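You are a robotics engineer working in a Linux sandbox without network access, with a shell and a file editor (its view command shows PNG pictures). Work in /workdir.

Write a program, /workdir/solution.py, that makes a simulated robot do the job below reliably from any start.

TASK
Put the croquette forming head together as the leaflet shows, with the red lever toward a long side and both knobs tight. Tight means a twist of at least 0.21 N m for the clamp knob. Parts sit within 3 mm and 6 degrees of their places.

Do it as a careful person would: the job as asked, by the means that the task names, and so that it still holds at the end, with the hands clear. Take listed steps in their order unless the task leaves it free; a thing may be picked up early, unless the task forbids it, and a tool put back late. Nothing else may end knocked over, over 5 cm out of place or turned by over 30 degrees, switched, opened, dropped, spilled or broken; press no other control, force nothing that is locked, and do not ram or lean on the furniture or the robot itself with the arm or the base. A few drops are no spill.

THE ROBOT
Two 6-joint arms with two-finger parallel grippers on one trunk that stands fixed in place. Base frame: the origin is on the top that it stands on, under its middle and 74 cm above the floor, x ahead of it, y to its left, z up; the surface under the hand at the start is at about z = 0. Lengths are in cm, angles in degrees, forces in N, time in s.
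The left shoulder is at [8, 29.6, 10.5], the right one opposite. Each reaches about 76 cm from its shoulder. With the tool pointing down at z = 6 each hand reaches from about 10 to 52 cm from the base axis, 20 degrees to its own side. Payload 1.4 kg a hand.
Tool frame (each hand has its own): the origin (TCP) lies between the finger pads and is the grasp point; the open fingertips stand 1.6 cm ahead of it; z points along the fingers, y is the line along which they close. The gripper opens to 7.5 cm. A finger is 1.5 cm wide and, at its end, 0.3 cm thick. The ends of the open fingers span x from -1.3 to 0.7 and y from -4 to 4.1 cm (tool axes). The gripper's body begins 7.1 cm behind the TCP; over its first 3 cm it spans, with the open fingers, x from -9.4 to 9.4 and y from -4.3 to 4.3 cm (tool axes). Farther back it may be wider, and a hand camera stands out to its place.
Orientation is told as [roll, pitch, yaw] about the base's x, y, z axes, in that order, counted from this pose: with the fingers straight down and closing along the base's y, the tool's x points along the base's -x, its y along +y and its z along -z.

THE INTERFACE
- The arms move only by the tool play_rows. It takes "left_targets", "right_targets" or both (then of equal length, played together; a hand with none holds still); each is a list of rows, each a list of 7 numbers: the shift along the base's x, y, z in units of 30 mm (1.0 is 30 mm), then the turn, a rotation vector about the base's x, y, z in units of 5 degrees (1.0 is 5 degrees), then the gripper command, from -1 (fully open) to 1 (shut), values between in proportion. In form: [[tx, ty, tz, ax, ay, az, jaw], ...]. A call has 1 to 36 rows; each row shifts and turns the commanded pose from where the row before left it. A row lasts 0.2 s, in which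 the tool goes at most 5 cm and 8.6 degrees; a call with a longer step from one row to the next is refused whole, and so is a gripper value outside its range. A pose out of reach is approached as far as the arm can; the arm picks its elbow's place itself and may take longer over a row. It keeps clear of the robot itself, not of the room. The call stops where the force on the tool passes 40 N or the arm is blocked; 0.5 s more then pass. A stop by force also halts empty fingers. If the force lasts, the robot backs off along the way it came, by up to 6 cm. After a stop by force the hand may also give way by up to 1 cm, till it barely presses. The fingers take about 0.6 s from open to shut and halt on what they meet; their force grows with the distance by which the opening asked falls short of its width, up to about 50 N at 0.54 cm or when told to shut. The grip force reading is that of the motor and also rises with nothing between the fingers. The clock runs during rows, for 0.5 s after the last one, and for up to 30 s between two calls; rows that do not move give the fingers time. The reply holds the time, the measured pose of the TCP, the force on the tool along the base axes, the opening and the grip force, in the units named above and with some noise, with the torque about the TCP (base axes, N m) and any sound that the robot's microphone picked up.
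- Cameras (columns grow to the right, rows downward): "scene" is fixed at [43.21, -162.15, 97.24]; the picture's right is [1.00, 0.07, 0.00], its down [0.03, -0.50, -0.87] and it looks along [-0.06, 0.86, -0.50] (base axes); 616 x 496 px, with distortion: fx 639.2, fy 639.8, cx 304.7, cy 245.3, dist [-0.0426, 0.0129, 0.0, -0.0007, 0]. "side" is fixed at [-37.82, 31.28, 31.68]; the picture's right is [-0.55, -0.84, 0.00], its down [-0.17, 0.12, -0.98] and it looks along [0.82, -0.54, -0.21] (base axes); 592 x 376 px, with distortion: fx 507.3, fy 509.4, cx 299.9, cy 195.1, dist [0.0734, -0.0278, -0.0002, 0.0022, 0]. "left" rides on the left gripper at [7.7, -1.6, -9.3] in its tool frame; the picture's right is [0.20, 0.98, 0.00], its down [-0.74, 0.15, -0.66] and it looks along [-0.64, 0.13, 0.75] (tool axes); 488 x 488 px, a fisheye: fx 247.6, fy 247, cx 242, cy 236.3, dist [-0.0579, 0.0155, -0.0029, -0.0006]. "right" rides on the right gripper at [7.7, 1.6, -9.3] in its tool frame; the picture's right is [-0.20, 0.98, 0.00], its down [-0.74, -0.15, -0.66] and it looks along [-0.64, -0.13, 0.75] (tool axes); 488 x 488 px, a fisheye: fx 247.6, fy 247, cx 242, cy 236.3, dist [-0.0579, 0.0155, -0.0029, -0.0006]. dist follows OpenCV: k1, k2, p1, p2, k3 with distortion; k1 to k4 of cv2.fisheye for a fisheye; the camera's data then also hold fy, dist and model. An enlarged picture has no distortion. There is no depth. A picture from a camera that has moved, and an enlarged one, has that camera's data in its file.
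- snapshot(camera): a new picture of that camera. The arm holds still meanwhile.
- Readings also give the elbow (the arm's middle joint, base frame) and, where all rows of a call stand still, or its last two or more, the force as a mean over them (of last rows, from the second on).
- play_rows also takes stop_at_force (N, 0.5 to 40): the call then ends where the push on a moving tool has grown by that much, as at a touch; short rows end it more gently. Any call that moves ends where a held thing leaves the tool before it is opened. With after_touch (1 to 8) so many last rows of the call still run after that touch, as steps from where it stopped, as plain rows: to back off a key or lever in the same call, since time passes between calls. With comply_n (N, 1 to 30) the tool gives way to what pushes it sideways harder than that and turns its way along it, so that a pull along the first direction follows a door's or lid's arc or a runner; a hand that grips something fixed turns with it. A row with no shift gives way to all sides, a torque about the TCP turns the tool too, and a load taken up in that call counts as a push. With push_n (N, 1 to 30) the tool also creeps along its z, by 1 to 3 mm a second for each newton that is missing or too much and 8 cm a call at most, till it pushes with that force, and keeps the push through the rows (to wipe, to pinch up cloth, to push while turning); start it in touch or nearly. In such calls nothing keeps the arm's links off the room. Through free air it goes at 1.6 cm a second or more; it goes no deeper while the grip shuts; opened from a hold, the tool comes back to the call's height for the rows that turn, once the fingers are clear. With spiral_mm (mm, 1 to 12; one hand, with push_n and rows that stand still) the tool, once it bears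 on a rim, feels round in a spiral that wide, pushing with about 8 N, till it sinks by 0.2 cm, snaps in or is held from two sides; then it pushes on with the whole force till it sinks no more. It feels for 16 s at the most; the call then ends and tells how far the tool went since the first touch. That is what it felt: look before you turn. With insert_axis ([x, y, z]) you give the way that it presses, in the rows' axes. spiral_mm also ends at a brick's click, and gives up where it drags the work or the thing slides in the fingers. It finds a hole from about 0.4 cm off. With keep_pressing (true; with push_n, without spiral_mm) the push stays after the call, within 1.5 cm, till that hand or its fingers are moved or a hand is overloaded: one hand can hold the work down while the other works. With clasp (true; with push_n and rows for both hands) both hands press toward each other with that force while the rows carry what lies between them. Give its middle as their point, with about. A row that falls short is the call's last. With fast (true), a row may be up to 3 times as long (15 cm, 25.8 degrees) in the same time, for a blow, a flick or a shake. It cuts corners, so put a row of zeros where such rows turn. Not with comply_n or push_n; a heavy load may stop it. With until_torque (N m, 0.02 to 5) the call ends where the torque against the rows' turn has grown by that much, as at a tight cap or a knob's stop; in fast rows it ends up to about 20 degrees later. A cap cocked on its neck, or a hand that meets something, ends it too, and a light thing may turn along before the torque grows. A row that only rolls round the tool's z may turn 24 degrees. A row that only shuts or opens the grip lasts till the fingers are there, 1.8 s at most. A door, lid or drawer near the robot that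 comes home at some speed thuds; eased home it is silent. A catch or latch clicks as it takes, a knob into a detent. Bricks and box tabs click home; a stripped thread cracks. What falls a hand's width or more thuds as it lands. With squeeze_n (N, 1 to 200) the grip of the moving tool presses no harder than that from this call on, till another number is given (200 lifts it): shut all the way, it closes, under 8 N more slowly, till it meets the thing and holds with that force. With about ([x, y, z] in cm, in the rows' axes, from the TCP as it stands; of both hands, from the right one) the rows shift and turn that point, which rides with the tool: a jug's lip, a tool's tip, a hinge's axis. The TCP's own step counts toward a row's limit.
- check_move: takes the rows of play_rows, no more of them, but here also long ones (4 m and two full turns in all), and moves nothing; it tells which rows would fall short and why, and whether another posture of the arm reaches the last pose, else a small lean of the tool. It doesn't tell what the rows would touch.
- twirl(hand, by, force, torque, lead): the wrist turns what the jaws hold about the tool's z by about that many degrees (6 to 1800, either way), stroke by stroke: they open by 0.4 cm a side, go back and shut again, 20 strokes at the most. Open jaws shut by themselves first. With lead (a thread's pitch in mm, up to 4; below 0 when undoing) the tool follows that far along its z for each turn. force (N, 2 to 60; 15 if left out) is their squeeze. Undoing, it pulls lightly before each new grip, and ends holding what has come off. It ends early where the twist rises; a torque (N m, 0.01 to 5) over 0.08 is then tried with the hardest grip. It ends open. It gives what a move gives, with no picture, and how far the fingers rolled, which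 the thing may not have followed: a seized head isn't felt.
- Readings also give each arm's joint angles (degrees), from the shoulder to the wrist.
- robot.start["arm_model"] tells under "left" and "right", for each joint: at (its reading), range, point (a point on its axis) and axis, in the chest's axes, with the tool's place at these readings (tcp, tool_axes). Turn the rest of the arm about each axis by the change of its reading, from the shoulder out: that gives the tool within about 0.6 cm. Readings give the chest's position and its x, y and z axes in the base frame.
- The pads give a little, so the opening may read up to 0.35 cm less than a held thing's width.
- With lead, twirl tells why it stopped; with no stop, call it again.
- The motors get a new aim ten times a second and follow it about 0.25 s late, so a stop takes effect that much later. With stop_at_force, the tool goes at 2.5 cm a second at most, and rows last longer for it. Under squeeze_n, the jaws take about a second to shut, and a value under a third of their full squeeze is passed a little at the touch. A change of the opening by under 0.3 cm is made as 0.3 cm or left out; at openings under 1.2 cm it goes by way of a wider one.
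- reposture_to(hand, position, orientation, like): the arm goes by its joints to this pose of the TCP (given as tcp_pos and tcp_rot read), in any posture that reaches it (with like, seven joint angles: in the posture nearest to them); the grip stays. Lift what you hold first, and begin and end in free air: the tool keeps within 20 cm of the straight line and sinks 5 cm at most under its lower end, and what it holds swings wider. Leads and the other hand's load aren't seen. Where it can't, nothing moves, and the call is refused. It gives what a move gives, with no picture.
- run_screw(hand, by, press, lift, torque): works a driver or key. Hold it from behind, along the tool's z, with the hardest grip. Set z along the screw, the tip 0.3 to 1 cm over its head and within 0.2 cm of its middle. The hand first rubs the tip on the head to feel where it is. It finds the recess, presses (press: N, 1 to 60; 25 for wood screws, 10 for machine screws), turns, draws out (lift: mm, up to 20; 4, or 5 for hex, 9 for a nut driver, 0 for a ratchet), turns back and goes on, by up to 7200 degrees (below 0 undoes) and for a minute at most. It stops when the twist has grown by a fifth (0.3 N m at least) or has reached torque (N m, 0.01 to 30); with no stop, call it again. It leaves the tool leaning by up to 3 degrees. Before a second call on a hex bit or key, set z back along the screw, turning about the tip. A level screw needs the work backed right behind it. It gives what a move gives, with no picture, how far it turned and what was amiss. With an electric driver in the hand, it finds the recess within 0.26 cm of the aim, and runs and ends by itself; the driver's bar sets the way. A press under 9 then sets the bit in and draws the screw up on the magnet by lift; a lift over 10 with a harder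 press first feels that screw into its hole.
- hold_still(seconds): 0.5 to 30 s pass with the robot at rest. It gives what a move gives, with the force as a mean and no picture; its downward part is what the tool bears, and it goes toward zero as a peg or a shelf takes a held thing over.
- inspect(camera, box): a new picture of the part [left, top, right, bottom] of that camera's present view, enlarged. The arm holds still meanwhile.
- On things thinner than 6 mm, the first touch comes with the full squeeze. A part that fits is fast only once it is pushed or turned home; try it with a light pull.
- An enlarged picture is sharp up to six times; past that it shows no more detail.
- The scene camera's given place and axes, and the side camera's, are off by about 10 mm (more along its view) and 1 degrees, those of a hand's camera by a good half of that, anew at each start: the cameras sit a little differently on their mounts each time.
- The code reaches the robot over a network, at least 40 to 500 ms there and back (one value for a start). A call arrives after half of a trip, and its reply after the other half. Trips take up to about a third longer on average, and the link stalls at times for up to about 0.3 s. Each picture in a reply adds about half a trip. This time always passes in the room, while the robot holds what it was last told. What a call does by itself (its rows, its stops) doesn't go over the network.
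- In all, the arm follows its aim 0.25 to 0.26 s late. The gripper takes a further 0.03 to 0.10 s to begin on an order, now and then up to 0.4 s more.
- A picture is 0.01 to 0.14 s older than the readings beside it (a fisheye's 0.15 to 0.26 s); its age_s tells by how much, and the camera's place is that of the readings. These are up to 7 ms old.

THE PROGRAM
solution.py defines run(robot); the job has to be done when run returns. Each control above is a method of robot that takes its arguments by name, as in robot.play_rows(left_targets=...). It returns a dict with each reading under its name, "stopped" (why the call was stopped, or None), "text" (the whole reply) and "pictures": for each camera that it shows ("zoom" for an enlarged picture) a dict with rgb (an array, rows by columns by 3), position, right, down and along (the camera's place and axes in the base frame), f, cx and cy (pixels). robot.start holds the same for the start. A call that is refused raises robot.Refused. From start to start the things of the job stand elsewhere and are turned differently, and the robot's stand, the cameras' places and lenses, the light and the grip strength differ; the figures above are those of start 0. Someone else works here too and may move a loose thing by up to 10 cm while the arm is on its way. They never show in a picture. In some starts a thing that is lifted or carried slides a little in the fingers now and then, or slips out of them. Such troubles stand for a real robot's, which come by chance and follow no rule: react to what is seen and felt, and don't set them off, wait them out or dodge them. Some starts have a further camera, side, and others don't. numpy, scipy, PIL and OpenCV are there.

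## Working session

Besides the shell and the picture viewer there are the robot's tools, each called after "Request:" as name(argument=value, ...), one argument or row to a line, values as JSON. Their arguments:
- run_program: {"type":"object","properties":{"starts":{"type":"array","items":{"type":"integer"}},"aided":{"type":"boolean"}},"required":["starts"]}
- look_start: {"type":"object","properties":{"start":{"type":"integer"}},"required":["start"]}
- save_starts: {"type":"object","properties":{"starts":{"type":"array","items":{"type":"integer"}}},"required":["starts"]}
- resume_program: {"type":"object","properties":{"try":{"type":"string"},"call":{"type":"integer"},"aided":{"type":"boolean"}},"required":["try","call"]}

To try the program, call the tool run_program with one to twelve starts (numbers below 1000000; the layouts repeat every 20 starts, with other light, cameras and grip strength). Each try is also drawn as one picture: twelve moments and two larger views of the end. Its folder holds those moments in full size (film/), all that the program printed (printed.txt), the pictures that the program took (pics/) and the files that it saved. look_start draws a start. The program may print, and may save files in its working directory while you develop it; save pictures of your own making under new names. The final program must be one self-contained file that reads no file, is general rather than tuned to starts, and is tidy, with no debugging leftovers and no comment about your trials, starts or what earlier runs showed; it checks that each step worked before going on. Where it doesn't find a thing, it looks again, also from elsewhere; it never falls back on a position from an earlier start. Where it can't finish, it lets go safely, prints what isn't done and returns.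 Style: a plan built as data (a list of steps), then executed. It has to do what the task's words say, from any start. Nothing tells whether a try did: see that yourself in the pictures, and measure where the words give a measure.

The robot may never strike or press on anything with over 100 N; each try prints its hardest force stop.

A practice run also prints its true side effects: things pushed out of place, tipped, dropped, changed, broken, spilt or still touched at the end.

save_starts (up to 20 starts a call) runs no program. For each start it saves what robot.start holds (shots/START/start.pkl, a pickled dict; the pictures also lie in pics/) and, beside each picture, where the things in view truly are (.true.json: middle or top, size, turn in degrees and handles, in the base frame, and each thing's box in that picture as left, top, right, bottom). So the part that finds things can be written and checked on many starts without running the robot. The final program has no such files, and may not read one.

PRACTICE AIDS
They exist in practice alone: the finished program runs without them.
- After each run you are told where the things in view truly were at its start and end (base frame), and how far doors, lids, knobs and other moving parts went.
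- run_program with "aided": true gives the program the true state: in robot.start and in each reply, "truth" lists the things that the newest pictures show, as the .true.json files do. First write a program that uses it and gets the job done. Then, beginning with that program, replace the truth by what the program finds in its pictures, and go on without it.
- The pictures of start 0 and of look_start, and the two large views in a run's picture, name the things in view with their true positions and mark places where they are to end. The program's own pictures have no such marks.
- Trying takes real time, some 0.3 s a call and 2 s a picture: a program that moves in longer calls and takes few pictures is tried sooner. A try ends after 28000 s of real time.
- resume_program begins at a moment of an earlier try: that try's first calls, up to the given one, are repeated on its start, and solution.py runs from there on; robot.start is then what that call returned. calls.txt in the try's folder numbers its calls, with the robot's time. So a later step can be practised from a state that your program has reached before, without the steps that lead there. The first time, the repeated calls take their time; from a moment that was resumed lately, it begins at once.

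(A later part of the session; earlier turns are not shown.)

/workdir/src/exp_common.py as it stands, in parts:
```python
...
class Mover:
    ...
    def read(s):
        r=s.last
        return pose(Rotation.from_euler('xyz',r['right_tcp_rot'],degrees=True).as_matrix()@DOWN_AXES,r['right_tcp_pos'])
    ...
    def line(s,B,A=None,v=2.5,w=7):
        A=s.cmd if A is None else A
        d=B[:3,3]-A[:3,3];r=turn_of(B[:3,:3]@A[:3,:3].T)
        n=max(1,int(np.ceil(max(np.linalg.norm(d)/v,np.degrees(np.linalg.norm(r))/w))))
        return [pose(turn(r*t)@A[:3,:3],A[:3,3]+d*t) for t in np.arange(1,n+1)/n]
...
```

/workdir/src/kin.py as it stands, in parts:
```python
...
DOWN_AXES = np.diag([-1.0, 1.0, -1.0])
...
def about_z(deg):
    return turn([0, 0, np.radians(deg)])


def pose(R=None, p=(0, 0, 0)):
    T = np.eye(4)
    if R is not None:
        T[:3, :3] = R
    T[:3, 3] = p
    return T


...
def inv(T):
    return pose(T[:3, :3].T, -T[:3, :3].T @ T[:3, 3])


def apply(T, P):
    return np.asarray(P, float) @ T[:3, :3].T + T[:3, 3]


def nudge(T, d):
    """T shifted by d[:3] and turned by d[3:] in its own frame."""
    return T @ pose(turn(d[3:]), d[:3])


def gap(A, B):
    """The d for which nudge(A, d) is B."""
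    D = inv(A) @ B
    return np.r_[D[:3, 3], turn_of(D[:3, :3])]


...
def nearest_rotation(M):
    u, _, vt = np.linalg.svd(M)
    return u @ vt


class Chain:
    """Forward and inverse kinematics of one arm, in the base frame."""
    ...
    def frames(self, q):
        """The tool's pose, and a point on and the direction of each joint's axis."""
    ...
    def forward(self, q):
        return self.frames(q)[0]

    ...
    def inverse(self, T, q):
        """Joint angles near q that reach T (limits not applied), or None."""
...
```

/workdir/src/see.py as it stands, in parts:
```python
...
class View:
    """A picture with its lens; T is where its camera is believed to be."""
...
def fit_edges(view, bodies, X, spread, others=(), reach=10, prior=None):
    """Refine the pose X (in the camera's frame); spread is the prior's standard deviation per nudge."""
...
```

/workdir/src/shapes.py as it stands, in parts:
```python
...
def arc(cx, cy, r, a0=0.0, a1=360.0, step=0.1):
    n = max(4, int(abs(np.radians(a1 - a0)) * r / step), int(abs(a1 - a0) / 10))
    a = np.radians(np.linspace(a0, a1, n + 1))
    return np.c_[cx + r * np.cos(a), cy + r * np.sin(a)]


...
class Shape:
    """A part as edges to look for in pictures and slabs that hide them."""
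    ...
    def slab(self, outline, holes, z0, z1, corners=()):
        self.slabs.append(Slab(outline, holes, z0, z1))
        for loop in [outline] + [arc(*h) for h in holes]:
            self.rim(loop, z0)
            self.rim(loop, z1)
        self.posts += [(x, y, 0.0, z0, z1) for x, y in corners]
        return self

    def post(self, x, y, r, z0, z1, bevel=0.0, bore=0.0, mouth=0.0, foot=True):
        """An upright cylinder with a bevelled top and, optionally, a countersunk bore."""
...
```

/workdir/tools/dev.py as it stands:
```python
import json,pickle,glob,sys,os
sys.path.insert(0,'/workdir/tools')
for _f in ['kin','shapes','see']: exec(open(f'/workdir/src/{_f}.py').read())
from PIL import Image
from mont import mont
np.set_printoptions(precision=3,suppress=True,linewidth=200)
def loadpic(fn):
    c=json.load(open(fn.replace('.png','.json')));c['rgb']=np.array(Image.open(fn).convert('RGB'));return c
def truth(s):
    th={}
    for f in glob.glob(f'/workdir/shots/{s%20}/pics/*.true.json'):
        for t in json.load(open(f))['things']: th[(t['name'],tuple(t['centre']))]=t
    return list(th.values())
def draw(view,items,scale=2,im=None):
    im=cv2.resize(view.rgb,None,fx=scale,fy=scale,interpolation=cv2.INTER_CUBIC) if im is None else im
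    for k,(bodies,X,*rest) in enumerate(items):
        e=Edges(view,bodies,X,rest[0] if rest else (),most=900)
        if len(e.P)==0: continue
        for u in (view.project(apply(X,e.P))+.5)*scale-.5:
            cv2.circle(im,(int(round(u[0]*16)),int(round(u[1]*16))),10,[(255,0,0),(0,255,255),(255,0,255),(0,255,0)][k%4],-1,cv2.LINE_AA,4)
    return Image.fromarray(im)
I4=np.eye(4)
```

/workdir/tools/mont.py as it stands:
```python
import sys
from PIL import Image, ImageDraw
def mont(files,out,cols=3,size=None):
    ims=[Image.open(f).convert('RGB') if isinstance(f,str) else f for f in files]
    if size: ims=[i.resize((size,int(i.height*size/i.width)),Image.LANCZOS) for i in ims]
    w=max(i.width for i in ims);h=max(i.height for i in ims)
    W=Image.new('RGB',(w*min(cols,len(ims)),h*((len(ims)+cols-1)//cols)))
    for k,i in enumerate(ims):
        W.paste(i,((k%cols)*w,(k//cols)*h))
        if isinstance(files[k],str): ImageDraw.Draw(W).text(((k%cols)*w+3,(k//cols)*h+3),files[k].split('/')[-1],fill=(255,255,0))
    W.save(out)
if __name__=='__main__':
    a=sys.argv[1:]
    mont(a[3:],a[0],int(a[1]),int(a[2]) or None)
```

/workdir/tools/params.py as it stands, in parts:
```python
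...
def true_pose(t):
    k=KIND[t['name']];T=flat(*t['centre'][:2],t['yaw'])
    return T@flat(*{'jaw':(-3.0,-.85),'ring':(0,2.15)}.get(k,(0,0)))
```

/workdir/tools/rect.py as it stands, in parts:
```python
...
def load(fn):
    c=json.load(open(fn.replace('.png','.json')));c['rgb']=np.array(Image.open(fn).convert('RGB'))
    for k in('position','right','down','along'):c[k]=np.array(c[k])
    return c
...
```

```bash
cd /workdir; sed -i "s/^GAMMA = .*/GAMMA = 2.0/" src/see.py; cat >> src/shapes.py <<'E'


PLATE_TOP, STUD_X, STUD_TOP, PIN_TOP = 1.2, 7.84, 6.9, 2.31
PIN = np.array([4.695, 0.577, 0.0])
PEG = np.array([2.905, 1.112, 0.0])
JAW_TOP, RING_TOP, SLEEVE_TOP, BRIDGE_TOP, KNOB_TOP, NOZZLE_TOP, TUBE_TOP = 1.4, 0.6, 3.2, 1.0, 1.8, 3.4, 4.4
SPIGOT, SHANK, LEVER = 0.9, 3.0, 8.6
JAW_TIP = np.array([0.152, 1.16])
SIXTHS = [about_z(60 * k) for k in range(6)]


def make_shapes():
    corners = [arc(x * 7.91, y * 4.905, 1.58, a, a + 90) for x, y, a in ((1, 1, 0), (-1, 1, 90), (-1, -1, 180), (1, -1, 270))]
    plate = Shape().slab(np.vstack(corners), [(0, 0, 1.56)], 0.08, PLATE_TOP)
    for R in SIXTHS:
        plate.post(*(R @ PIN)[:2], 0.295, PLATE_TOP, PIN_TOP, bevel=0.11)
    for x in (STUD_X, -STUD_X):
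        plate.post(x, 0, 0.385, PLATE_TOP, STUD_TOP, bevel=0.06)

    sector = np.vstack([JAW_TIP, arc(0, 0, 5.802, -19.15, 39.2)])
    jaw = Shape().slab(sector, [(*PIN[:2], 0.375)], 0.02, JAW_TOP - 0.015, corners=sector[[0, 1, -1]])
    jaw.post(*PEG[:2], 0.6, JAW_TOP - 0.015, 3.0, bevel=0.15, foot=False)

    disc = np.vstack([arc(0, 0, 5.585, -77.5, 257.5), arc(0, -8.7, 1.21, 180, 360)])
    ring = Shape().slab(disc, [(0, 0, 1.495)] + [(*(R @ [2.891, 1.112, 0])[:2], 0.755) for R in SIXTHS], 0, RING_TOP)
    ring.post(0, -LEVER, 0.895, RING_TOP, 3.4, bevel=0.2)

    bar = np.vstack([arc(7.8, 0, 1.571, -81, 81), [[0.23, 2.768], [-0.23, 2.768]],
                     arc(-7.8, 0, 1.571, 99, 261), [[-0.23, -2.768], [0.23, -2.768]]])
    bridge = Shape().slab(bar, [(0, 0, 1.576), (7.8, 0, 0.49), (-7.8, 0, 0.49)], 0.03, BRIDGE_TOP - 0.01)
    return {
        "plate": plate, "jaw": jaw, "ring": ring, "bridge": bridge,
        "sleeve": Shape().post(0, 0, 0.89, 0.03, SLEEVE_TOP - 0.02, bore=0.45, mouth=0.1),
        "knob": Shape().post(0, 0, 1.472, 0.38, KNOB_TOP, bore=0.455).post(0, 0, 1.05, 0, 0.38),
        "nozzle": Shape().post(0, 0, 1.985, SPIGOT + 0.02, NOZZLE_TOP - 0.01, bore=0.855, mouth=0.145).post(0, 0, 1.49, 0.07, SPIGOT + 0.02),
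        "tube": Shape().post(0, 0, 1.185, SHANK + 0.01, TUBE_TOP - 0.01, bore=0.505).post(0, 0, 0.8, 0.07, SHANK + 0.01),
    }


SHAPES = make_shapes()
E
cat > tools/t7.py <<'E'
exec(open('/workdir/tools/dev.py').read());exec(open('/workdir/tools/params.py').read())
F0=pickle.load(open('/workdir/tools/fits005.pkl','rb'));D={}
S=SHAPES['plate']
for s in F0:
    L=pickle.load(open(f'/workdir/runs/005_start{s}/log.pkl','rb'));st=L[0][2];ch=Chain(st,'right')
    p=st['pictures']['right'];TC=inv(ch.tool)@pose(nearest_rotation(np.array([p['right'],p['down'],p['along']]).T),p['position'])
    W=true_pose([t for t in truth(s) if t['name']=='forming head plate'][0])
    rs=[];cur=None;cmd=None
    for n,k,r in L:
        if 'right_tcp_pos' in r: cur=r
        if n=='inspect': rs.append(cur)
    D[s]=dict(ch=ch.__dict__,TC=TC,W=W,obs=[],start=st)
    for (f,X,sh),r in zip(F0[s],rs):
        v=View(loadpic(f));F=fit_edges(v,[(S,I4)],X,[1,1,1,.06,.06,.06],reach=4)
        qr=np.radians(r['right_joint angles'])[ch.JOINTS];q=ch.inverse(v.read@inv(TC),qr)
        T=pose(Rotation.from_euler('xyz',r['right_tcp_rot'],degrees=True).as_matrix()@DOWN_AXES,r['right_tcp_pos'])
        D[s]['obs'].append(dict(q=q,qr=qr,X=F.X,info=F.info,r=r,T=T,read=v.read))
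    print(s,np.degrees([o['q']-o['qr'] for o in D[s]['obs']]).std(0),np.std([gap(TC,inv(o['T'])@o['read']) for o in D[s]['obs']],0),np.mean([gap(TC,inv(o['T'])@o['read']) for o in D[s]['obs']],0))
    print(np.sqrt(np.diag(np.linalg.inv(D[s]['obs'][5]['info']))))
pickle.dump(D,open('/workdir/tools/cal005.pkl','wb'))
E
python3 tools/t7.py
cat > tools/t8.py <<'E'
exec(open('/workdir/tools/dev.py').read())
from scipy.optimize import least_squares
D=pickle.load(open('/workdir/tools/cal005.pkl','rb'))
def torque(ch,q):
    T,P,A=ch.frames(q)
    pts=[((P[1]+P[2])/2,1.2,1),((P[2]+P[3])/2,1.0,2),(P[3]*.5+P[4]*.5,.5,3),(P[5],.4,4),(apply(T,[-4,0,-8]),.6,5)]
    return np.array([sum(m*np.cross(c-P[i],[0,0,-9.81])@A[i]/100 for c,m,l in pts if l>=i) for i in range(6)])
for s in D:
    ch=Chain(D[s]['start'],'right');TC=D[s]['TC'];O=D[s]['obs'];W=D[s]['W']
    tq=np.array([torque(ch,o['q']) for o in O])
    dq=np.diff([ch.zero]+[o['q'] for o in O],axis=0);sg=np.sign(dq)
    for mode in('off','off+k','off+k+b'):
        def model(x,i):
            q=O[i]['q']+x[:6]
            if 'k' in mode:q=q+x[15:21]*tq[i]
            if 'b' in mode:q=q+x[21:27]*sg[i]
            return nudge(ch.forward(q)@TC,x[6:12]),nudge(W,[x[12],x[13],0,0,0,x[14]])
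        def errs(x):
            out=[]
            for i,o in enumerate(O):
                C,Wp=model(x,i);out.append(gap(C,Wp@inv(o['X'])))
            return np.array(out)
        def res(x): return np.r_[(errs(x)/[.1,.1,.1,.004,.004,.004]).ravel(),x[:6]/.05,x[6:9]/.5,x[9:12]/.01,x[12:14]/.03,x[14]/.005,x[15:]/.05]
        sol=least_squares(res,np.zeros(27));x=sol.x;e=errs(x)
        print(s,mode,'rms',e[:,:3].std(0),np.degrees(e[:,3:].std(0)));print('   off',np.degrees(x[:6]),'mount',x[6:9],np.degrees(x[9:12]),'k',np.degrees(x[15:21]),'b',np.degrees(x[21:]))
    print(tq.min(0),tq.max(0))
    # per-joint residuals
    r=[]
    for i,o in enumerate(O):
        C,Wp=model(x,i);r.append(np.degrees(ch.inverse(nudge(Wp@inv(o['X']),np.zeros(6))@inv(nudge(TC,x[6:12])),o['q'])-o['q']))
    r=np.array(r);print('std',r.std(0));pickle.dump((r,sg,tq,[o['q'] for o in O],dq),open(f'/workdir/tools/res{s}.pkl','wb'))
E
python3 tools/t8.py
```

```text
1 [0.16  0.104 0.176 0.088 0.067 0.158] [0.038 0.042 0.032 0.001 0.001 0.001] [-0.005  0.047  0.051 -0.    -0.001 -0.001]
[0.01  0.028 0.037 0.004 0.003 0.002]
3 [0.073 0.13  0.178 0.081 0.038 0.062] [0.038 0.042 0.035 0.001 0.001 0.001] [ 0.004 -0.003  0.012  0.    -0.    -0.   ]
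[0.014 0.038 0.035 0.004 0.005 0.004]
18 [0.157 0.169 0.259 0.052 0.065 0.143] [0.057 0.056 0.041 0.002 0.001 0.001] [ 0.065  0.017  0.035  0.001  0.001 -0.   ]
[0.022 0.015 0.041 0.005 0.004 0.002]
1 off rms [0.159 0.215 0.172] [0.31  0.281 0.172]
   off [-0.186 -1.527  3.257 -3.565 -0.207  1.659] mount [-0.341  0.374 -0.227] [0.472 0.215 0.408] k [0. 0. 0. 0. 0. 0.] b [0. 0. 0. 0. 0. 0.]
1 off+k rms [0.148 0.179 0.131] [0.313 0.233 0.157]
   off [-0.129 -2.669  5.953 -3.63  -0.139  1.818] mount [-0.358  0.32  -0.126] [0.592 0.244 0.448] k [-0.     0.145 -0.523  0.966  1.302  0.685] b [0. 0. 0. 0. 0. 0.]
1 off+k+b rms [0.149 0.174 0.132] [0.31  0.225 0.15 ]
   off [-0.125 -2.585  6.574 -3.686 -0.137  1.817] mount [-0.357  0.338 -0.15 ] [0.592 0.23  0.436] k [ 0.     0.131 -0.632  0.938  1.246  0.35 ] b [-0.043  0.021 -0.045 -0.057 -0.044 -0.045]
[ 0.     1.445  4.955  0.026 -0.281 -0.008] [0.    8.907 5.67  0.731 0.328 0.01 ]
std [0.329 0.496 0.794 0.687 0.319 0.383]
3 off rms [0.124 0.173 0.125] [0.328 0.297 0.19 ]
   off [-1.108  1.116 -0.106  1.305 -1.642  2.655] mount [-0.07   0.082  0.667] [-0.017 -0.122  0.075] k [0. 0. 0. 0. 0. 0.] b [0. 0. 0. 0. 0. 0.]
3 off+k rms [0.127 0.171 0.115] [0.323 0.291 0.175]
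   off [-1.118  1.388 -1.365  1.36  -1.667  2.615] mount [-0.067  0.102  0.637] [-0.07  -0.114  0.079] k [-0.    -0.025  0.237 -0.268 -0.862  1.115] b [0. 0. 0. 0. 0. 0.]
3 off+k+b rms [0.119 0.159 0.116] [0.286 0.245 0.204]
   off [-1.132  1.427 -1.468  1.384 -1.688  2.555] mount [-0.062  0.122  0.609] [-0.063 -0.106  0.08 ] k [-0.    -0.024  0.256 -0.472 -1.007  0.562] b [-0.136  0.002  0.024 -0.062 -0.138  0.002]
[ 0.     2.463  4.968  0.07  -0.286 -0.011] [0.    9.581 5.665 0.769 0.332 0.011]
std [0.237 0.417 0.78  0.687 0.33  0.272]
18 off rms [0.148 0.165 0.17 ] [0.24  0.218 0.172]
   off [ 1.049 -1.179  3.586 -4.522  2.598  4.667] mount [-0.055  0.872  0.047] [-0.273 -0.05   0.247] k [0. 0. 0. 0. 0. 0.] b [0. 0. 0. 0. 0. 0.]
18 off+k rms [0.147 0.161 0.135] [0.26  0.187 0.163]
   off [ 1.078 -2.002  6.002 -4.686  2.63   4.692] mount [-0.063  0.884  0.071] [-0.198 -0.011  0.285] k [ 0.     0.125 -0.448  0.628  0.016 -1.05 ] b [0. 0. 0. 0. 0. 0.]
18 off+k+b rms [0.146 0.162 0.132] [0.258 0.181 0.16 ]
   off [ 1.069 -1.956  6.497 -4.727  2.622  4.679] mount [-0.058  0.889  0.06 ] [-0.182 -0.023  0.272] k [ 0.     0.115 -0.539  0.653  0.084 -1.041] b [-0.008  0.065  0.002 -0.006  0.038  0.008]
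[ 0.     1.786  4.874 -0.04  -0.283 -0.009] [0.    8.005 5.558 0.653 0.324 0.01 ]
std [0.413 0.464 0.603 0.467 0.306 0.421]
```

```bash
cd /workdir; cat > tools/plot.py <<'E'
import numpy as np,cv2
from PIL import Image
def plot(series,title='',w=300,h=220,line=False):
    im=np.full((h,w,3),255,np.uint8);X=np.concatenate([np.asarray(s[0],float) for s in series]);Y=np.concatenate([np.asarray(s[1],float) for s in series])
    x0,x1,y0,y1=X.min(),X.max()+1e-9,Y.min(),Y.max()+1e-9
    f=lambda x,y:(int(35+(x-x0)/(x1-x0)*(w-45)),int(h-20-(y-y0)/(y1-y0)*(h-40)))
    if y0<0<y1:cv2.line(im,f(x0,0),f(x1,0),(200,200,200))
    for k,s in enumerate(series):
        c=[(220,0,0),(0,0,220),(0,150,0),(200,0,200),(0,160,160),(120,120,0)][k%6];P=[f(x,y) for x,y in zip(s[0],s[1])]
        for p in P:cv2.circle(im,p,2,c,-1)
        if line:cv2.polylines(im,[np.array(P)],False,c,1)
    for t,p in[(title,(40,12)),(f'{y1:.2f}',(0,24)),(f'{y0:.2f}',(0,h-22)),(f'{x0:.1f}',(30,h-4)),(f'{x1:.1f}',(w-45,h-4))]:cv2.putText(im,t,p,0,.38,(0,0,0))
    return Image.fromarray(im)
E
python3 - <<'E'
exec(open('/workdir/tools/dev.py').read())
from plot import plot
ims=[]
for s in(1,3,18):
    r,sg,tq,q,dq=pickle.load(open(f'tools/res{s}.pkl','rb'));q=np.degrees(q)
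    for j in range(6):
        m=sg[:,j]>0
        ims.append(plot([(q[m,j],r[m,j]),(q[~m,j],r[~m,j])],f's{s} J{j+1}'))
mont(ims,'pics/a.png',6)
E
```

```text
(no output)
```

View /workdir/pics/a.png

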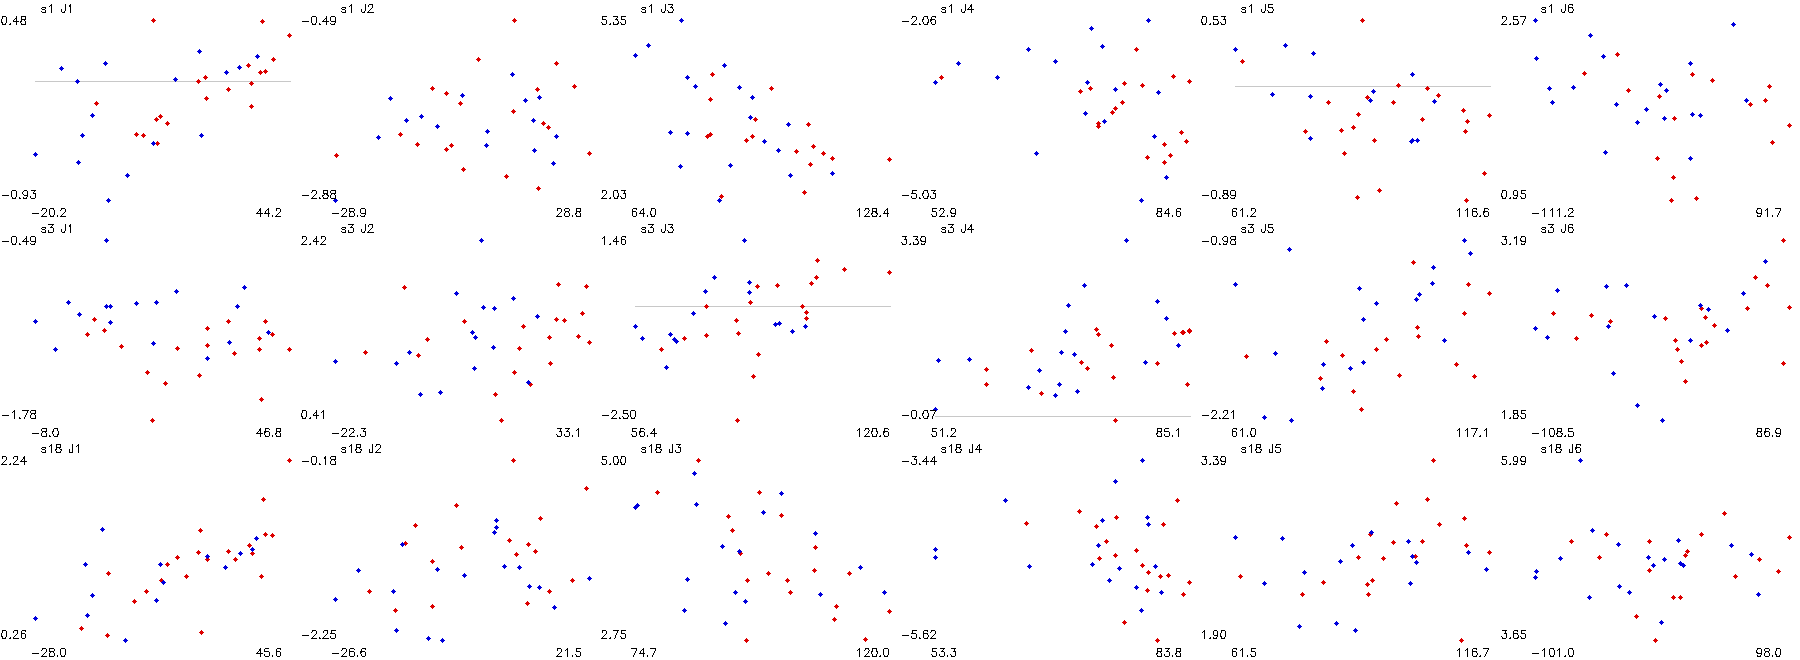

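```bash
cd /workdir; ls; ls src tools runs; wc -l src/*.py; cat src/kin.py
```

```text
pics
runs
shots
solution.py
src
start0
tools
runs:
002_start0
003_start8
004_start1
005_start1
005_start18
005_start3
006_start10
006_start5
006_start8
007_start0

src:
exp1.py
exp2.py
exp3.py
exp_common.py
kin.py
log.py
see.py
shapes.py

tools:
cal005.pkl
dev.py
fits005.pkl
mont.py
par1.pkl
params.py
plot.py
rect.py
res1.pkl
res18.pkl
res3.pkl
t1.py
t2.py
t3.py
t4.py
t5.py
t6.py
t7.py
t8.py
   23 src/exp1.py
   18 src/exp2.py
   13 src/exp3.py
   30 src/exp_common.py
  125 src/kin.py
   10 src/log.py
  164 src/see.py
  170 src/shapes.py
  553 total
from collections import namedtuple

import cv2
import numpy as np
from scipy.spatial.transform import Rotation

UP = np.array([0.0, 0.0, 1.0])
DOWN_AXES = np.diag([-1.0, 1.0, -1.0])


def turn(vec):
    """Rotation matrix of a rotation vector (radians)."""
    x, y, z = vec
    a = (x * x + y * y + z * z) ** 0.5
    if a < 1e-12:
        return np.eye(3)
    k = np.array([[0, -z, y], [z, 0, -x], [-y, x, 0]]) / a
    return np.eye(3) + np.sin(a) * k + (1 - np.cos(a)) * k @ k


def turn_of(R):
    return Rotation.from_matrix(R).as_rotvec()


def about_z(deg):
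    return turn([0, 0, np.radians(deg)])


def pose(R=None, p=(0, 0, 0)):
    T = np.eye(4)
    if R is not None:
        T[:3, :3] = R
    T[:3, 3] = p
    return T


def flat(x, y, yaw=0.0, z=0.0):
    return pose(about_z(yaw), (x, y, z))


def inv(T):
    return pose(T[:3, :3].T, -T[:3, :3].T @ T[:3, 3])


def apply(T, P):
    return np.asarray(P, float) @ T[:3, :3].T + T[:3, 3]


def nudge(T, d):
    """T shifted by d[:3] and turned by d[3:] in its own frame."""
    return T @ pose(turn(d[3:]), d[:3])


def gap(A, B):
    """The d for which nudge(A, d) is B."""
    D = inv(A) @ B
    return np.r_[D[:3, 3], turn_of(D[:3, :3])]


def yaw_of(T):
    return np.degrees(np.arctan2(T[1, 0] - T[0, 1], T[0, 0] + T[1, 1]))


def wrap(deg, period=360.0):
    return (deg + period / 2) % period - period / 2


def unit(v):
    v = np.asarray(v, float)
    return v / (np.linalg.norm(v, axis=-1, keepdims=True) + 1e-12)


def nearest_rotation(M):
    u, _, vt = np.linalg.svd(M)
    return u @ vt


class Chain:
    """Forward and inverse kinematics of one arm, in the base frame."""

    JOINTS = [0, 1, 3, 4, 5, 6]

    def __init__(self, start, side):
        m = start["arm_model"][side]
        chest = np.array(start["chest position"])
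        self.zero = np.radians(m["at"])[self.JOINTS]
        self.limits = np.radians(m["range"])[self.JOINTS]
        self.points = np.array(m["point"])[self.JOINTS] + chest
        self.axes = unit(np.array(m["axis"])[self.JOINTS])
        self.tool = pose(nearest_rotation(np.array(m["tool_axes"]).T), m["tcp"] + chest)

    def frames(self, q):
        """The tool's pose, and a point on and the direction of each joint's axis."""
        R, p = np.eye(3), np.zeros(3)
        points, axes = np.empty((6, 3)), np.empty((6, 3))
        for i in range(6):
            points[i], axes[i] = R @ self.points[i] + p, R @ self.axes[i]
            R = turn(axes[i] * (q[i] - self.zero[i])) @ R
            p = points[i] - R @ self.points[i]
        return pose(R, p) @ self.tool, points, axes

    def forward(self, q):
        return self.frames(q)[0]

    def jacobian(self, q):
        T, points, axes = self.frames(q)
        return T, np.vstack([np.cross(axes, T[:3, 3] - points).T, axes.T])

    def inverse(self, T, q):
        """Joint angles near q that reach T (limits not applied), or None."""
        q = np.array(q, float)
        w = np.array([1, 1, 1, 20, 20, 20.0])
        for _ in range(40):
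            F, J = self.jacobian(q)
            e = w * np.r_[T[:3, 3] - F[:3, 3], turn_of(T[:3, :3] @ F[:3, :3].T)]
            if e @ e < 1e-8:
                return q
            J = w[:, None] * J
            step = np.linalg.solve(J.T @ J + 0.05 * np.eye(6), J.T @ e)
            q += step * min(1.0, 0.5 / np.abs(step).max())
        return None

    def margin(self, q):
        """Degrees to the nearest joint limit."""
        return np.degrees(np.minimum(q - self.limits[:, 0], self.limits[:, 1] - q).min())
```

```bash
cd /workdir; cat src/shapes.py; cat src/see.py
```

```text
# ---------------------------------------------------------------- part models (cm)

def arc(cx, cy, r, a0=0.0, a1=360.0, step=0.1):
    n = max(4, int(abs(np.radians(a1 - a0)) * r / step), int(abs(a1 - a0) / 10))
    a = np.radians(np.linspace(a0, a1, n + 1))
    return np.c_[cx + r * np.cos(a), cy + r * np.sin(a)]


def resample(loop, step=0.1):
    """Evenly spaced points and unit tangents of a closed outline."""
    loop = np.vstack([loop, loop[:1]])
    seg = np.diff(loop, axis=0)
    length = np.hypot(*seg.T)
    keep = length > 1e-9
    first, seg, length = loop[:-1][keep], seg[keep], length[keep]
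    ends = np.cumsum(length)
    n = max(24, int(ends[-1] / step))
    s = (np.arange(n) + 0.5) * ends[-1] / n
    i = np.searchsorted(ends, s)
    along = seg[i] / length[i, None]
    return first[i] + along * (s - ends[i] + length[i])[:, None], along


class Slab:
    """An outline with round holes, extruded from z0 to z1."""

    CELL = 0.04

    def __init__(self, outline, holes, z0, z1):
        self.z0, self.z1, self.holes, self.depth = z0, z1, holes, None
        self.outline = outline
        self.middle = (outline.min(0) + outline.max(0)) / 2
        self.radius = np.hypot(*(outline - self.middle).T).max()

    def inside(self, xy):
        """How deep points lie within the outline (negative outside)."""
        half = self.radius + 1.0
        if self.depth is None:
            n = int(2 * half / self.CELL) + 1
            mask = np.zeros((n, n), np.uint8)
            cells = lambda p: np.round((p - self.middle + half) / self.CELL * 16).astype(np.int32)
            cv2.fillPoly(mask, [cells(self.outline)], 1, shift=4)
            for hole in self.holes:
                cv2.fillPoly(mask, [cells(arc(*hole))], 0, shift=4)
            self.depth = (cv2.distanceTransform(mask, cv2.DIST_L2, 5) - 1.0
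                          - cv2.distanceTransform(1 - mask, cv2.DIST_L2, 5)) * self.CELL
        ij = np.clip(((xy - self.middle + half) / self.CELL + 0.5).astype(int), 0, len(self.depth) - 1)
        return self.depth[ij[..., 1], ij[..., 0]]

    def blocks(self, P, eye, grow):
        """Which sight lines from the points P to the eye pass through the slab."""
        d = eye - P
        dz = np.where(np.abs(d[:, 2]) < 1e-6, 1e-6, d[:, 2])
        ta, tb = (self.z0 - grow - P[:, 2]) / dz, (self.z1 + grow - P[:, 2]) / dz
        o, e = P[:, :2] - self.middle, d[:, :2]
        a, b = (e * e).sum(1) + 1e-9, (o * e).sum(1)
        disc = b * b - a * ((o * o).sum(1) - (self.radius + grow) ** 2)
        root = np.sqrt(np.maximum(disc, 0))
        t0 = np.maximum(np.maximum(np.minimum(ta, tb), (-b - root) / a), 0)
        t1 = np.minimum(np.minimum(np.maximum(ta, tb), (-b + root) / a), 1)
        hit = (disc > 0) & (t1 > t0)
        i = np.nonzero(hit)[0]
        if len(i):
            t = t0[i, None] + (t1 - t0)[i, None] * np.linspace(0, 1, 9)
            hit[i] = (self.inside(P[i, None, :2] + t[..., None] * e[i, None]) > -grow).any(1)
        return hit


class Shape:
    """A part as edges to look for in pictures and slabs that hide them."""

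    def __init__(self):
        self.points, self.tangents = np.zeros((0, 3)), np.zeros((0, 3))
        self.posts, self.slabs = [], []

    def rim(self, loop, z):
        p, t = resample(loop)
        self.points = np.vstack([self.points, np.c_[p, np.full(len(p), z)]])
        self.tangents = np.vstack([self.tangents, np.c_[t, np.zeros(len(t))]])

    def slab(self, outline, holes, z0, z1, corners=()):
        self.slabs.append(Slab(outline, holes, z0, z1))
        for loop in [outline] + [arc(*h) for h in holes]:
            self.rim(loop, z0)
            self.rim(loop, z1)
        self.posts += [(x, y, 0.0, z0, z1) for x, y in corners]
        return self

    def post(self, x, y, r, z0, z1, bevel=0.0, bore=0.0, mouth=0.0, foot=True):
        """An upright cylinder with a bevelled top and, optionally, a countersunk bore."""
        self.slabs.append(Slab(arc(x, y, r), [(x, y, bore + mouth)] if bore else [], z0, z1 - bevel))
        self.posts.append((x, y, r, z0, z1 - bevel))
        self.rim(arc(x, y, r), z1 - bevel)
        if foot:
            self.rim(arc(x, y, r), z0)
        if bevel:
            self.slabs.append(Slab(arc(x, y, r - bevel / 2), [(x, y, bore + mouth)] if bore else [], z0, z1))
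            self.rim(arc(x, y, r - bevel), z1)
        if bore:
            self.rim(arc(x, y, bore + mouth), z1)
        if mouth:
            self.rim(arc(x, y, bore), z1 - mouth)
        return self

    def edges(self, eye):
        """Edge points and tangents, with the posts' outlines as seen from the eye."""
        P, T = [self.points], [self.tangents]
        for x, y, r, z0, z1 in self.posts:
            n = max(3, int((z1 - z0) / 0.1))
            z = z0 + (z1 - z0) * (np.arange(n) + 1.0) / (n + 1)
            reach = np.hypot(eye[0] - x, eye[1] - y)
            if reach < 1.5 * r:
                continue
            toward, spread = np.arctan2(eye[1] - y, eye[0] - x), np.arccos(r / reach)
            for a in (toward + spread, toward - spread)[:2 if r else 1]:
                P.append(np.c_[np.full(n, x + r * np.cos(a)), np.full(n, y + r * np.sin(a)), z])
                T.append(np.tile(UP, (n, 1)))
        return np.vstack(P), np.vstack(T)

    def blocks(self, P, eye, grow):
        hit = np.zeros(len(P), bool)
        for slab in self.slabs:
            hit |= slab.blocks(P, eye, grow)
        return hit


def polar(r, deg):
    return r * np.cos(np.radians(deg)), r * np.sin(np.radians(deg))


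PLATE_TOP, STUD_X, STUD_TOP, PIN_TOP = 1.2, 7.84, 6.9, 2.31
PIN = np.array([4.695, 0.577, 0.0])
PEG = np.array([2.905, 1.112, 0.0])
JAW_TOP, RING_TOP, SLEEVE_TOP, BRIDGE_TOP, KNOB_TOP, NOZZLE_TOP, TUBE_TOP = 1.4, 0.6, 3.2, 1.0, 1.8, 3.4, 4.4
SPIGOT, SHANK, LEVER = 0.9, 3.0, 8.6
JAW_TIP = np.array([0.152, 1.16])
SIXTHS = [about_z(60 * k) for k in range(6)]


def make_shapes():
    corners = [arc(x * 7.91, y * 4.905, 1.58, a, a + 90) for x, y, a in ((1, 1, 0), (-1, 1, 90), (-1, -1, 180), (1, -1, 270))]
    plate = Shape().slab(np.vstack(corners), [(0, 0, 1.56)], 0.08, PLATE_TOP)
    for R in SIXTHS:
        plate.post(*(R @ PIN)[:2], 0.295, PLATE_TOP, PIN_TOP, bevel=0.11)
    for x in (STUD_X, -STUD_X):
        plate.post(x, 0, 0.385, PLATE_TOP, STUD_TOP, bevel=0.06)

    sector = np.vstack([JAW_TIP, arc(0, 0, 5.802, -19.15, 39.2)])
    jaw = Shape().slab(sector, [(*PIN[:2], 0.375)], 0.02, JAW_TOP - 0.015, corners=sector[[0, 1, -1]])
    jaw.post(*PEG[:2], 0.6, JAW_TOP - 0.015, 3.0, bevel=0.15, foot=False)

    disc = np.vstack([arc(0, 0, 5.585, -77.5, 257.5), arc(0, -8.7, 1.21, 180, 360)])
    ring = Shape().slab(disc, [(0, 0, 1.495)] + [(*(R @ [2.891, 1.112, 0])[:2], 0.755) for R in SIXTHS], 0, RING_TOP)
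    ring.post(0, -LEVER, 0.895, RING_TOP, 3.4, bevel=0.2)

    bar = np.vstack([arc(7.8, 0, 1.571, -81, 81), [[0.23, 2.768], [-0.23, 2.768]],
                     arc(-7.8, 0, 1.571, 99, 261), [[-0.23, -2.768], [0.23, -2.768]]])
    bridge = Shape().slab(bar, [(0, 0, 1.576), (7.8, 0, 0.49), (-7.8, 0, 0.49)], 0.03, BRIDGE_TOP - 0.01)
    return {
        "plate": plate, "jaw": jaw, "ring": ring, "bridge": bridge,
        "sleeve": Shape().post(0, 0, 0.89, 0.03, SLEEVE_TOP - 0.02, bore=0.45, mouth=0.1),
        "knob": Shape().post(0, 0, 1.472, 0.38, KNOB_TOP, bore=0.455).post(0, 0, 1.05, 0, 0.38),
        "nozzle": Shape().post(0, 0, 1.985, SPIGOT + 0.02, NOZZLE_TOP - 0.01, bore=0.855, mouth=0.145).post(0, 0, 1.49, 0.07, SPIGOT + 0.02),
        "tube": Shape().post(0, 0, 1.185, SHANK + 0.01, TUBE_TOP - 0.01, bore=0.505).post(0, 0, 0.8, 0.07, SHANK + 0.01),
    }


SHAPES = make_shapes()


# ---------------------------------------------------------------- pictures and edge fitting

class View:
    """A picture with its lens; T is where its camera is believed to be."""

    def __init__(self, picture):
        self.rgb = np.ascontiguousarray(picture["rgb"])
        self.f, self.cx, self.cy = picture["f"], picture["cx"], picture["cy"]
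        self.fy = picture.get("fy", self.f)
        self.fisheye = picture["dist"] if picture.get("model") == "fisheye" else None
        axes = np.array([picture["right"], picture["down"], picture["along"]]).T
        self.read = pose(nearest_rotation(axes), picture["position"])
        self.T = self.read
        self.image = cv2.GaussianBlur(((self.rgb.astype(np.float32) + 8) / 128) ** GAMMA, (0, 0), 0.7)
        self.hidden, self.fields = [], {}

    def project(self, P):
        """Pixels of points given in the camera's frame."""
        x, y, z = P[..., 0], P[..., 1], P[..., 2]
        if self.fisheye is None:
            s = 1 / np.maximum(z, 1e-3)
        else:
            r = np.hypot(x, y) + 1e-9
            a = np.arctan2(r, z)
            b, k = np.minimum(a, 1.3) ** 2, self.fisheye
            s = a * (1 + b * (k[0] + b * (k[1] + b * (k[2] + b * k[3])))) / r
        return np.stack([self.cx + self.f * s * x, self.cy + self.fy * s * y], -1)

    def shows(self, uv, rim=4):
        h, w = self.rgb.shape[:2]
        ok = (uv[..., 0] > rim) & (uv[..., 1] > rim) & (uv[..., 0] < w - 1 - rim) & (uv[..., 1] < h - 1 - rim)
        if self.fisheye is not None:
            ok &= np.hypot(uv[..., 0] - self.cx, uv[..., 1] - self.cy) < 1.04 * self.f - rim
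        return ok

    def directions(self, blur):
        if blur not in self.fields:
            self.fields[blur] = edge_directions(128 * self.image ** (0.5 / GAMMA), blur)
        return self.fields[blur]

    def sample(self, uv, image=None):
        uv = uv.astype(np.float32)
        return cv2.remap(self.image if image is None else image, uv[..., 0], uv[..., 1],
                         cv2.INTER_LINEAR, borderMode=cv2.BORDER_REPLICATE)


class Edges:
    """The edge points that bodies [(shape, pose in the frame X)] show, X being given in the camera's frame."""

    def __init__(self, view, bodies, X, others=(), most=700):
        P, T = [], []
        for k, (shape, B) in enumerate(bodies):
            p, t = shape.edges(inv(X @ B)[:3, 3])
            P.append(apply(B, p))
            T.append(t @ B[:3, :3].T)
        P, T = np.vstack(P), np.vstack(T)
        index = np.nonzero(view.shows(view.project(apply(X, P))))[0]
        blockers = [(s, X @ B, -0.035) for s, B in bodies] + [(s, B, 0.12) for s, B in list(others) + view.hidden]
        for shape, B, grow in blockers:
            back = inv(B)
            index = index[~shape.blocks(apply(back @ X, P[index]), back[:3, 3], grow)]
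        if len(index) > most:
            index = index[np.linspace(0, len(index) - 1, most).astype(int)]
        self.view, self.index, self.P, self.T = view, index, P[index], T[index]

    def seen(self, X):
        """Pixels, unit normals, and the normal shift per nudge of X."""
        P, T = apply(X, self.P), self.T @ X[:3, :3].T
        uv = self.view.project(P)
        along = unit(self.view.project(P + 0.01 * T) - uv)
        normal = np.c_[-along[:, 1], along[:, 0]]
        m = unit(np.cross(P, T))
        gain = ((self.view.project(P + 0.01 * m) - uv) * normal).sum(1) / 0.01
        m = (m * gain[:, None]) @ X[:3, :3]
        return uv, normal, np.c_[m, np.cross(self.P, m)]

    def peaks(self, uv, normal, reach):
        """Offsets (pixels) and weights of the edges found along each normal."""
        line = uv[:, None] + np.arange(-reach - 2, reach + 3)[None, :, None] * normal[:, None]
        along = np.c_[normal[:, 1], -normal[:, 0]][:, None]
        rows = [self.view.sample(line + s * along) for s in (-1.5, 0, 1.5)]
        mean = sum(rows) / 3
        g = np.linalg.norm(mean[:, 2:] - mean[:, :-2], axis=2) / 2
        a, b, c = g[:, :-2], g[:, 1:-1], g[:, 2:]
        offset = np.arange(-reach, reach + 1) + np.clip(0.5 * (a - c) / np.minimum(a - 2 * b + c, -1e-9), -0.5, 0.5)
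        sideways = np.linalg.norm(rows[2] - rows[0], axis=2)[:, 2:-2] / 3
        strength = np.maximum(b - sideways, 0) * ((b >= a) & (b > c)) / mean[:, 2:-2].mean(2) ** (1 - 0.5 / GAMMA)
        strength *= 64 / GAMMA
        return offset, strength ** 2 / (strength ** 2 + EDGE_LEVEL ** 2)


GAMMA = 2.0
EDGE_LEVEL = 5.0
Fit = namedtuple("Fit", "X info share count")


def fit_edges(view, bodies, X, spread, others=(), reach=10, prior=None):
    """Refine the pose X (in the camera's frame); spread is the prior's standard deviation per nudge."""
    prior = X if prior is None else prior
    spread = np.asarray(spread, float)
    stiff = np.diag(1 / spread ** 2) if spread.ndim == 1 else np.linalg.inv(spread)
    info, share, count = np.zeros((6, 6)), 0.0, 0
    widths = [w for w in (reach / 2.0, reach / 4.0) if w > 1.6] + [1.5, 1.0]
    for stage, width in enumerate(widths):
        if stage in (0, len(widths) - 2):
            edges = Edges(view, bodies, X, others)
        count = len(edges.P)
        if count < 12:
            return Fit(X, np.zeros((6, 6)), 0.0, count)
        uv, normal, J = edges.seen(X)
        offset, strength = edges.peaks(uv, normal, int(2.5 * width + 2))
        d, pull = np.zeros(6), gap(X, prior)
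        for _ in range(6):
            miss = offset - (J @ d)[:, None]
            w = strength * np.exp(-0.5 * (miss / width) ** 2)
            w /= w.sum(1, keepdims=True) + 0.15
            weight = w.sum(1)
            info = (J.T * weight) @ J / (EDGE_NOISE * width) ** 2
            d = np.linalg.solve(info + stiff, J.T @ (w * offset).sum(1) / (EDGE_NOISE * width) ** 2 + stiff @ pull)
        X, share = nudge(X, d), weight.mean()
    return Fit(X, info, share, count)


EDGE_NOISE = 2.0


def best_shift(view, bodies, X, grid, others=(), blur=2.0):
    """Of the poses nudge(X, d) for d in grid, the one whose edges agree best with the picture."""
    edges = Edges(view, bodies, X, others, most=260)
    if len(edges.P) < 12:
        return X, 0.0
    field = view.directions(blur)
    uv, normal, _ = edges.seen(X)
    kind = np.round(np.arctan2(normal[:, 1], normal[:, 0]) / np.pi * 8).astype(int) % 8
    P = edges.P + grid[:, None, :3] + np.cross(grid[:, None, 3:], edges.P)
    at = np.round(view.project(apply(X, P))).astype(int)
    h, w = field.shape[1:]
    score = field[kind, np.clip(at[..., 1], 0, h - 1), np.clip(at[..., 0], 0, w - 1)].mean(1)
    return nudge(X, grid[np.argmax(score)]), float(score.max())


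def edge_directions(image, blur):
    """For eight directions, how much each pixel lies on an edge with that normal (0 to 1)."""
    gx, gy = cv2.Sobel(image, cv2.CV_32F, 1, 0, scale=0.125), cv2.Sobel(image, cv2.CV_32F, 0, 1, scale=0.125)
    xx, xy, yy = (cv2.GaussianBlur((a * b).sum(2), (0, 0), 0.8) for a, b in ((gx, gx), (gx, gy), (gy, gy)))
    power = np.hypot(xx - yy, 2 * xy)
    angle = np.arctan2(2 * xy, xx - yy)
    level = power / (power + EDGE_LEVEL ** 2)
    layers = []
    for k in range(8):
        layer = level * np.maximum(np.cos(angle - k * np.pi / 4), 0) ** 2
        size = 2 * int(blur / 2) + 1
        layer = cv2.GaussianBlur(cv2.dilate(layer.astype(np.float32), np.ones((size, size))), (0, 0), blur / 2)
        layer[[0, -1]] = layer[:, [0, -1]] = 0
        layers.append(layer)
    return np.array(layers)


def lattice(*spans):
    """All nudges on a grid; each span is (half width, step) or None."""
    axes = [np.arange(-round(s[0] / s[1]), round(s[0] / s[1]) + 1) * s[1] if s else [0.0] for s in spans]
    return np.stack(np.meshgrid(*axes, indexing="ij"), -1).reshape(-1, 6)
```

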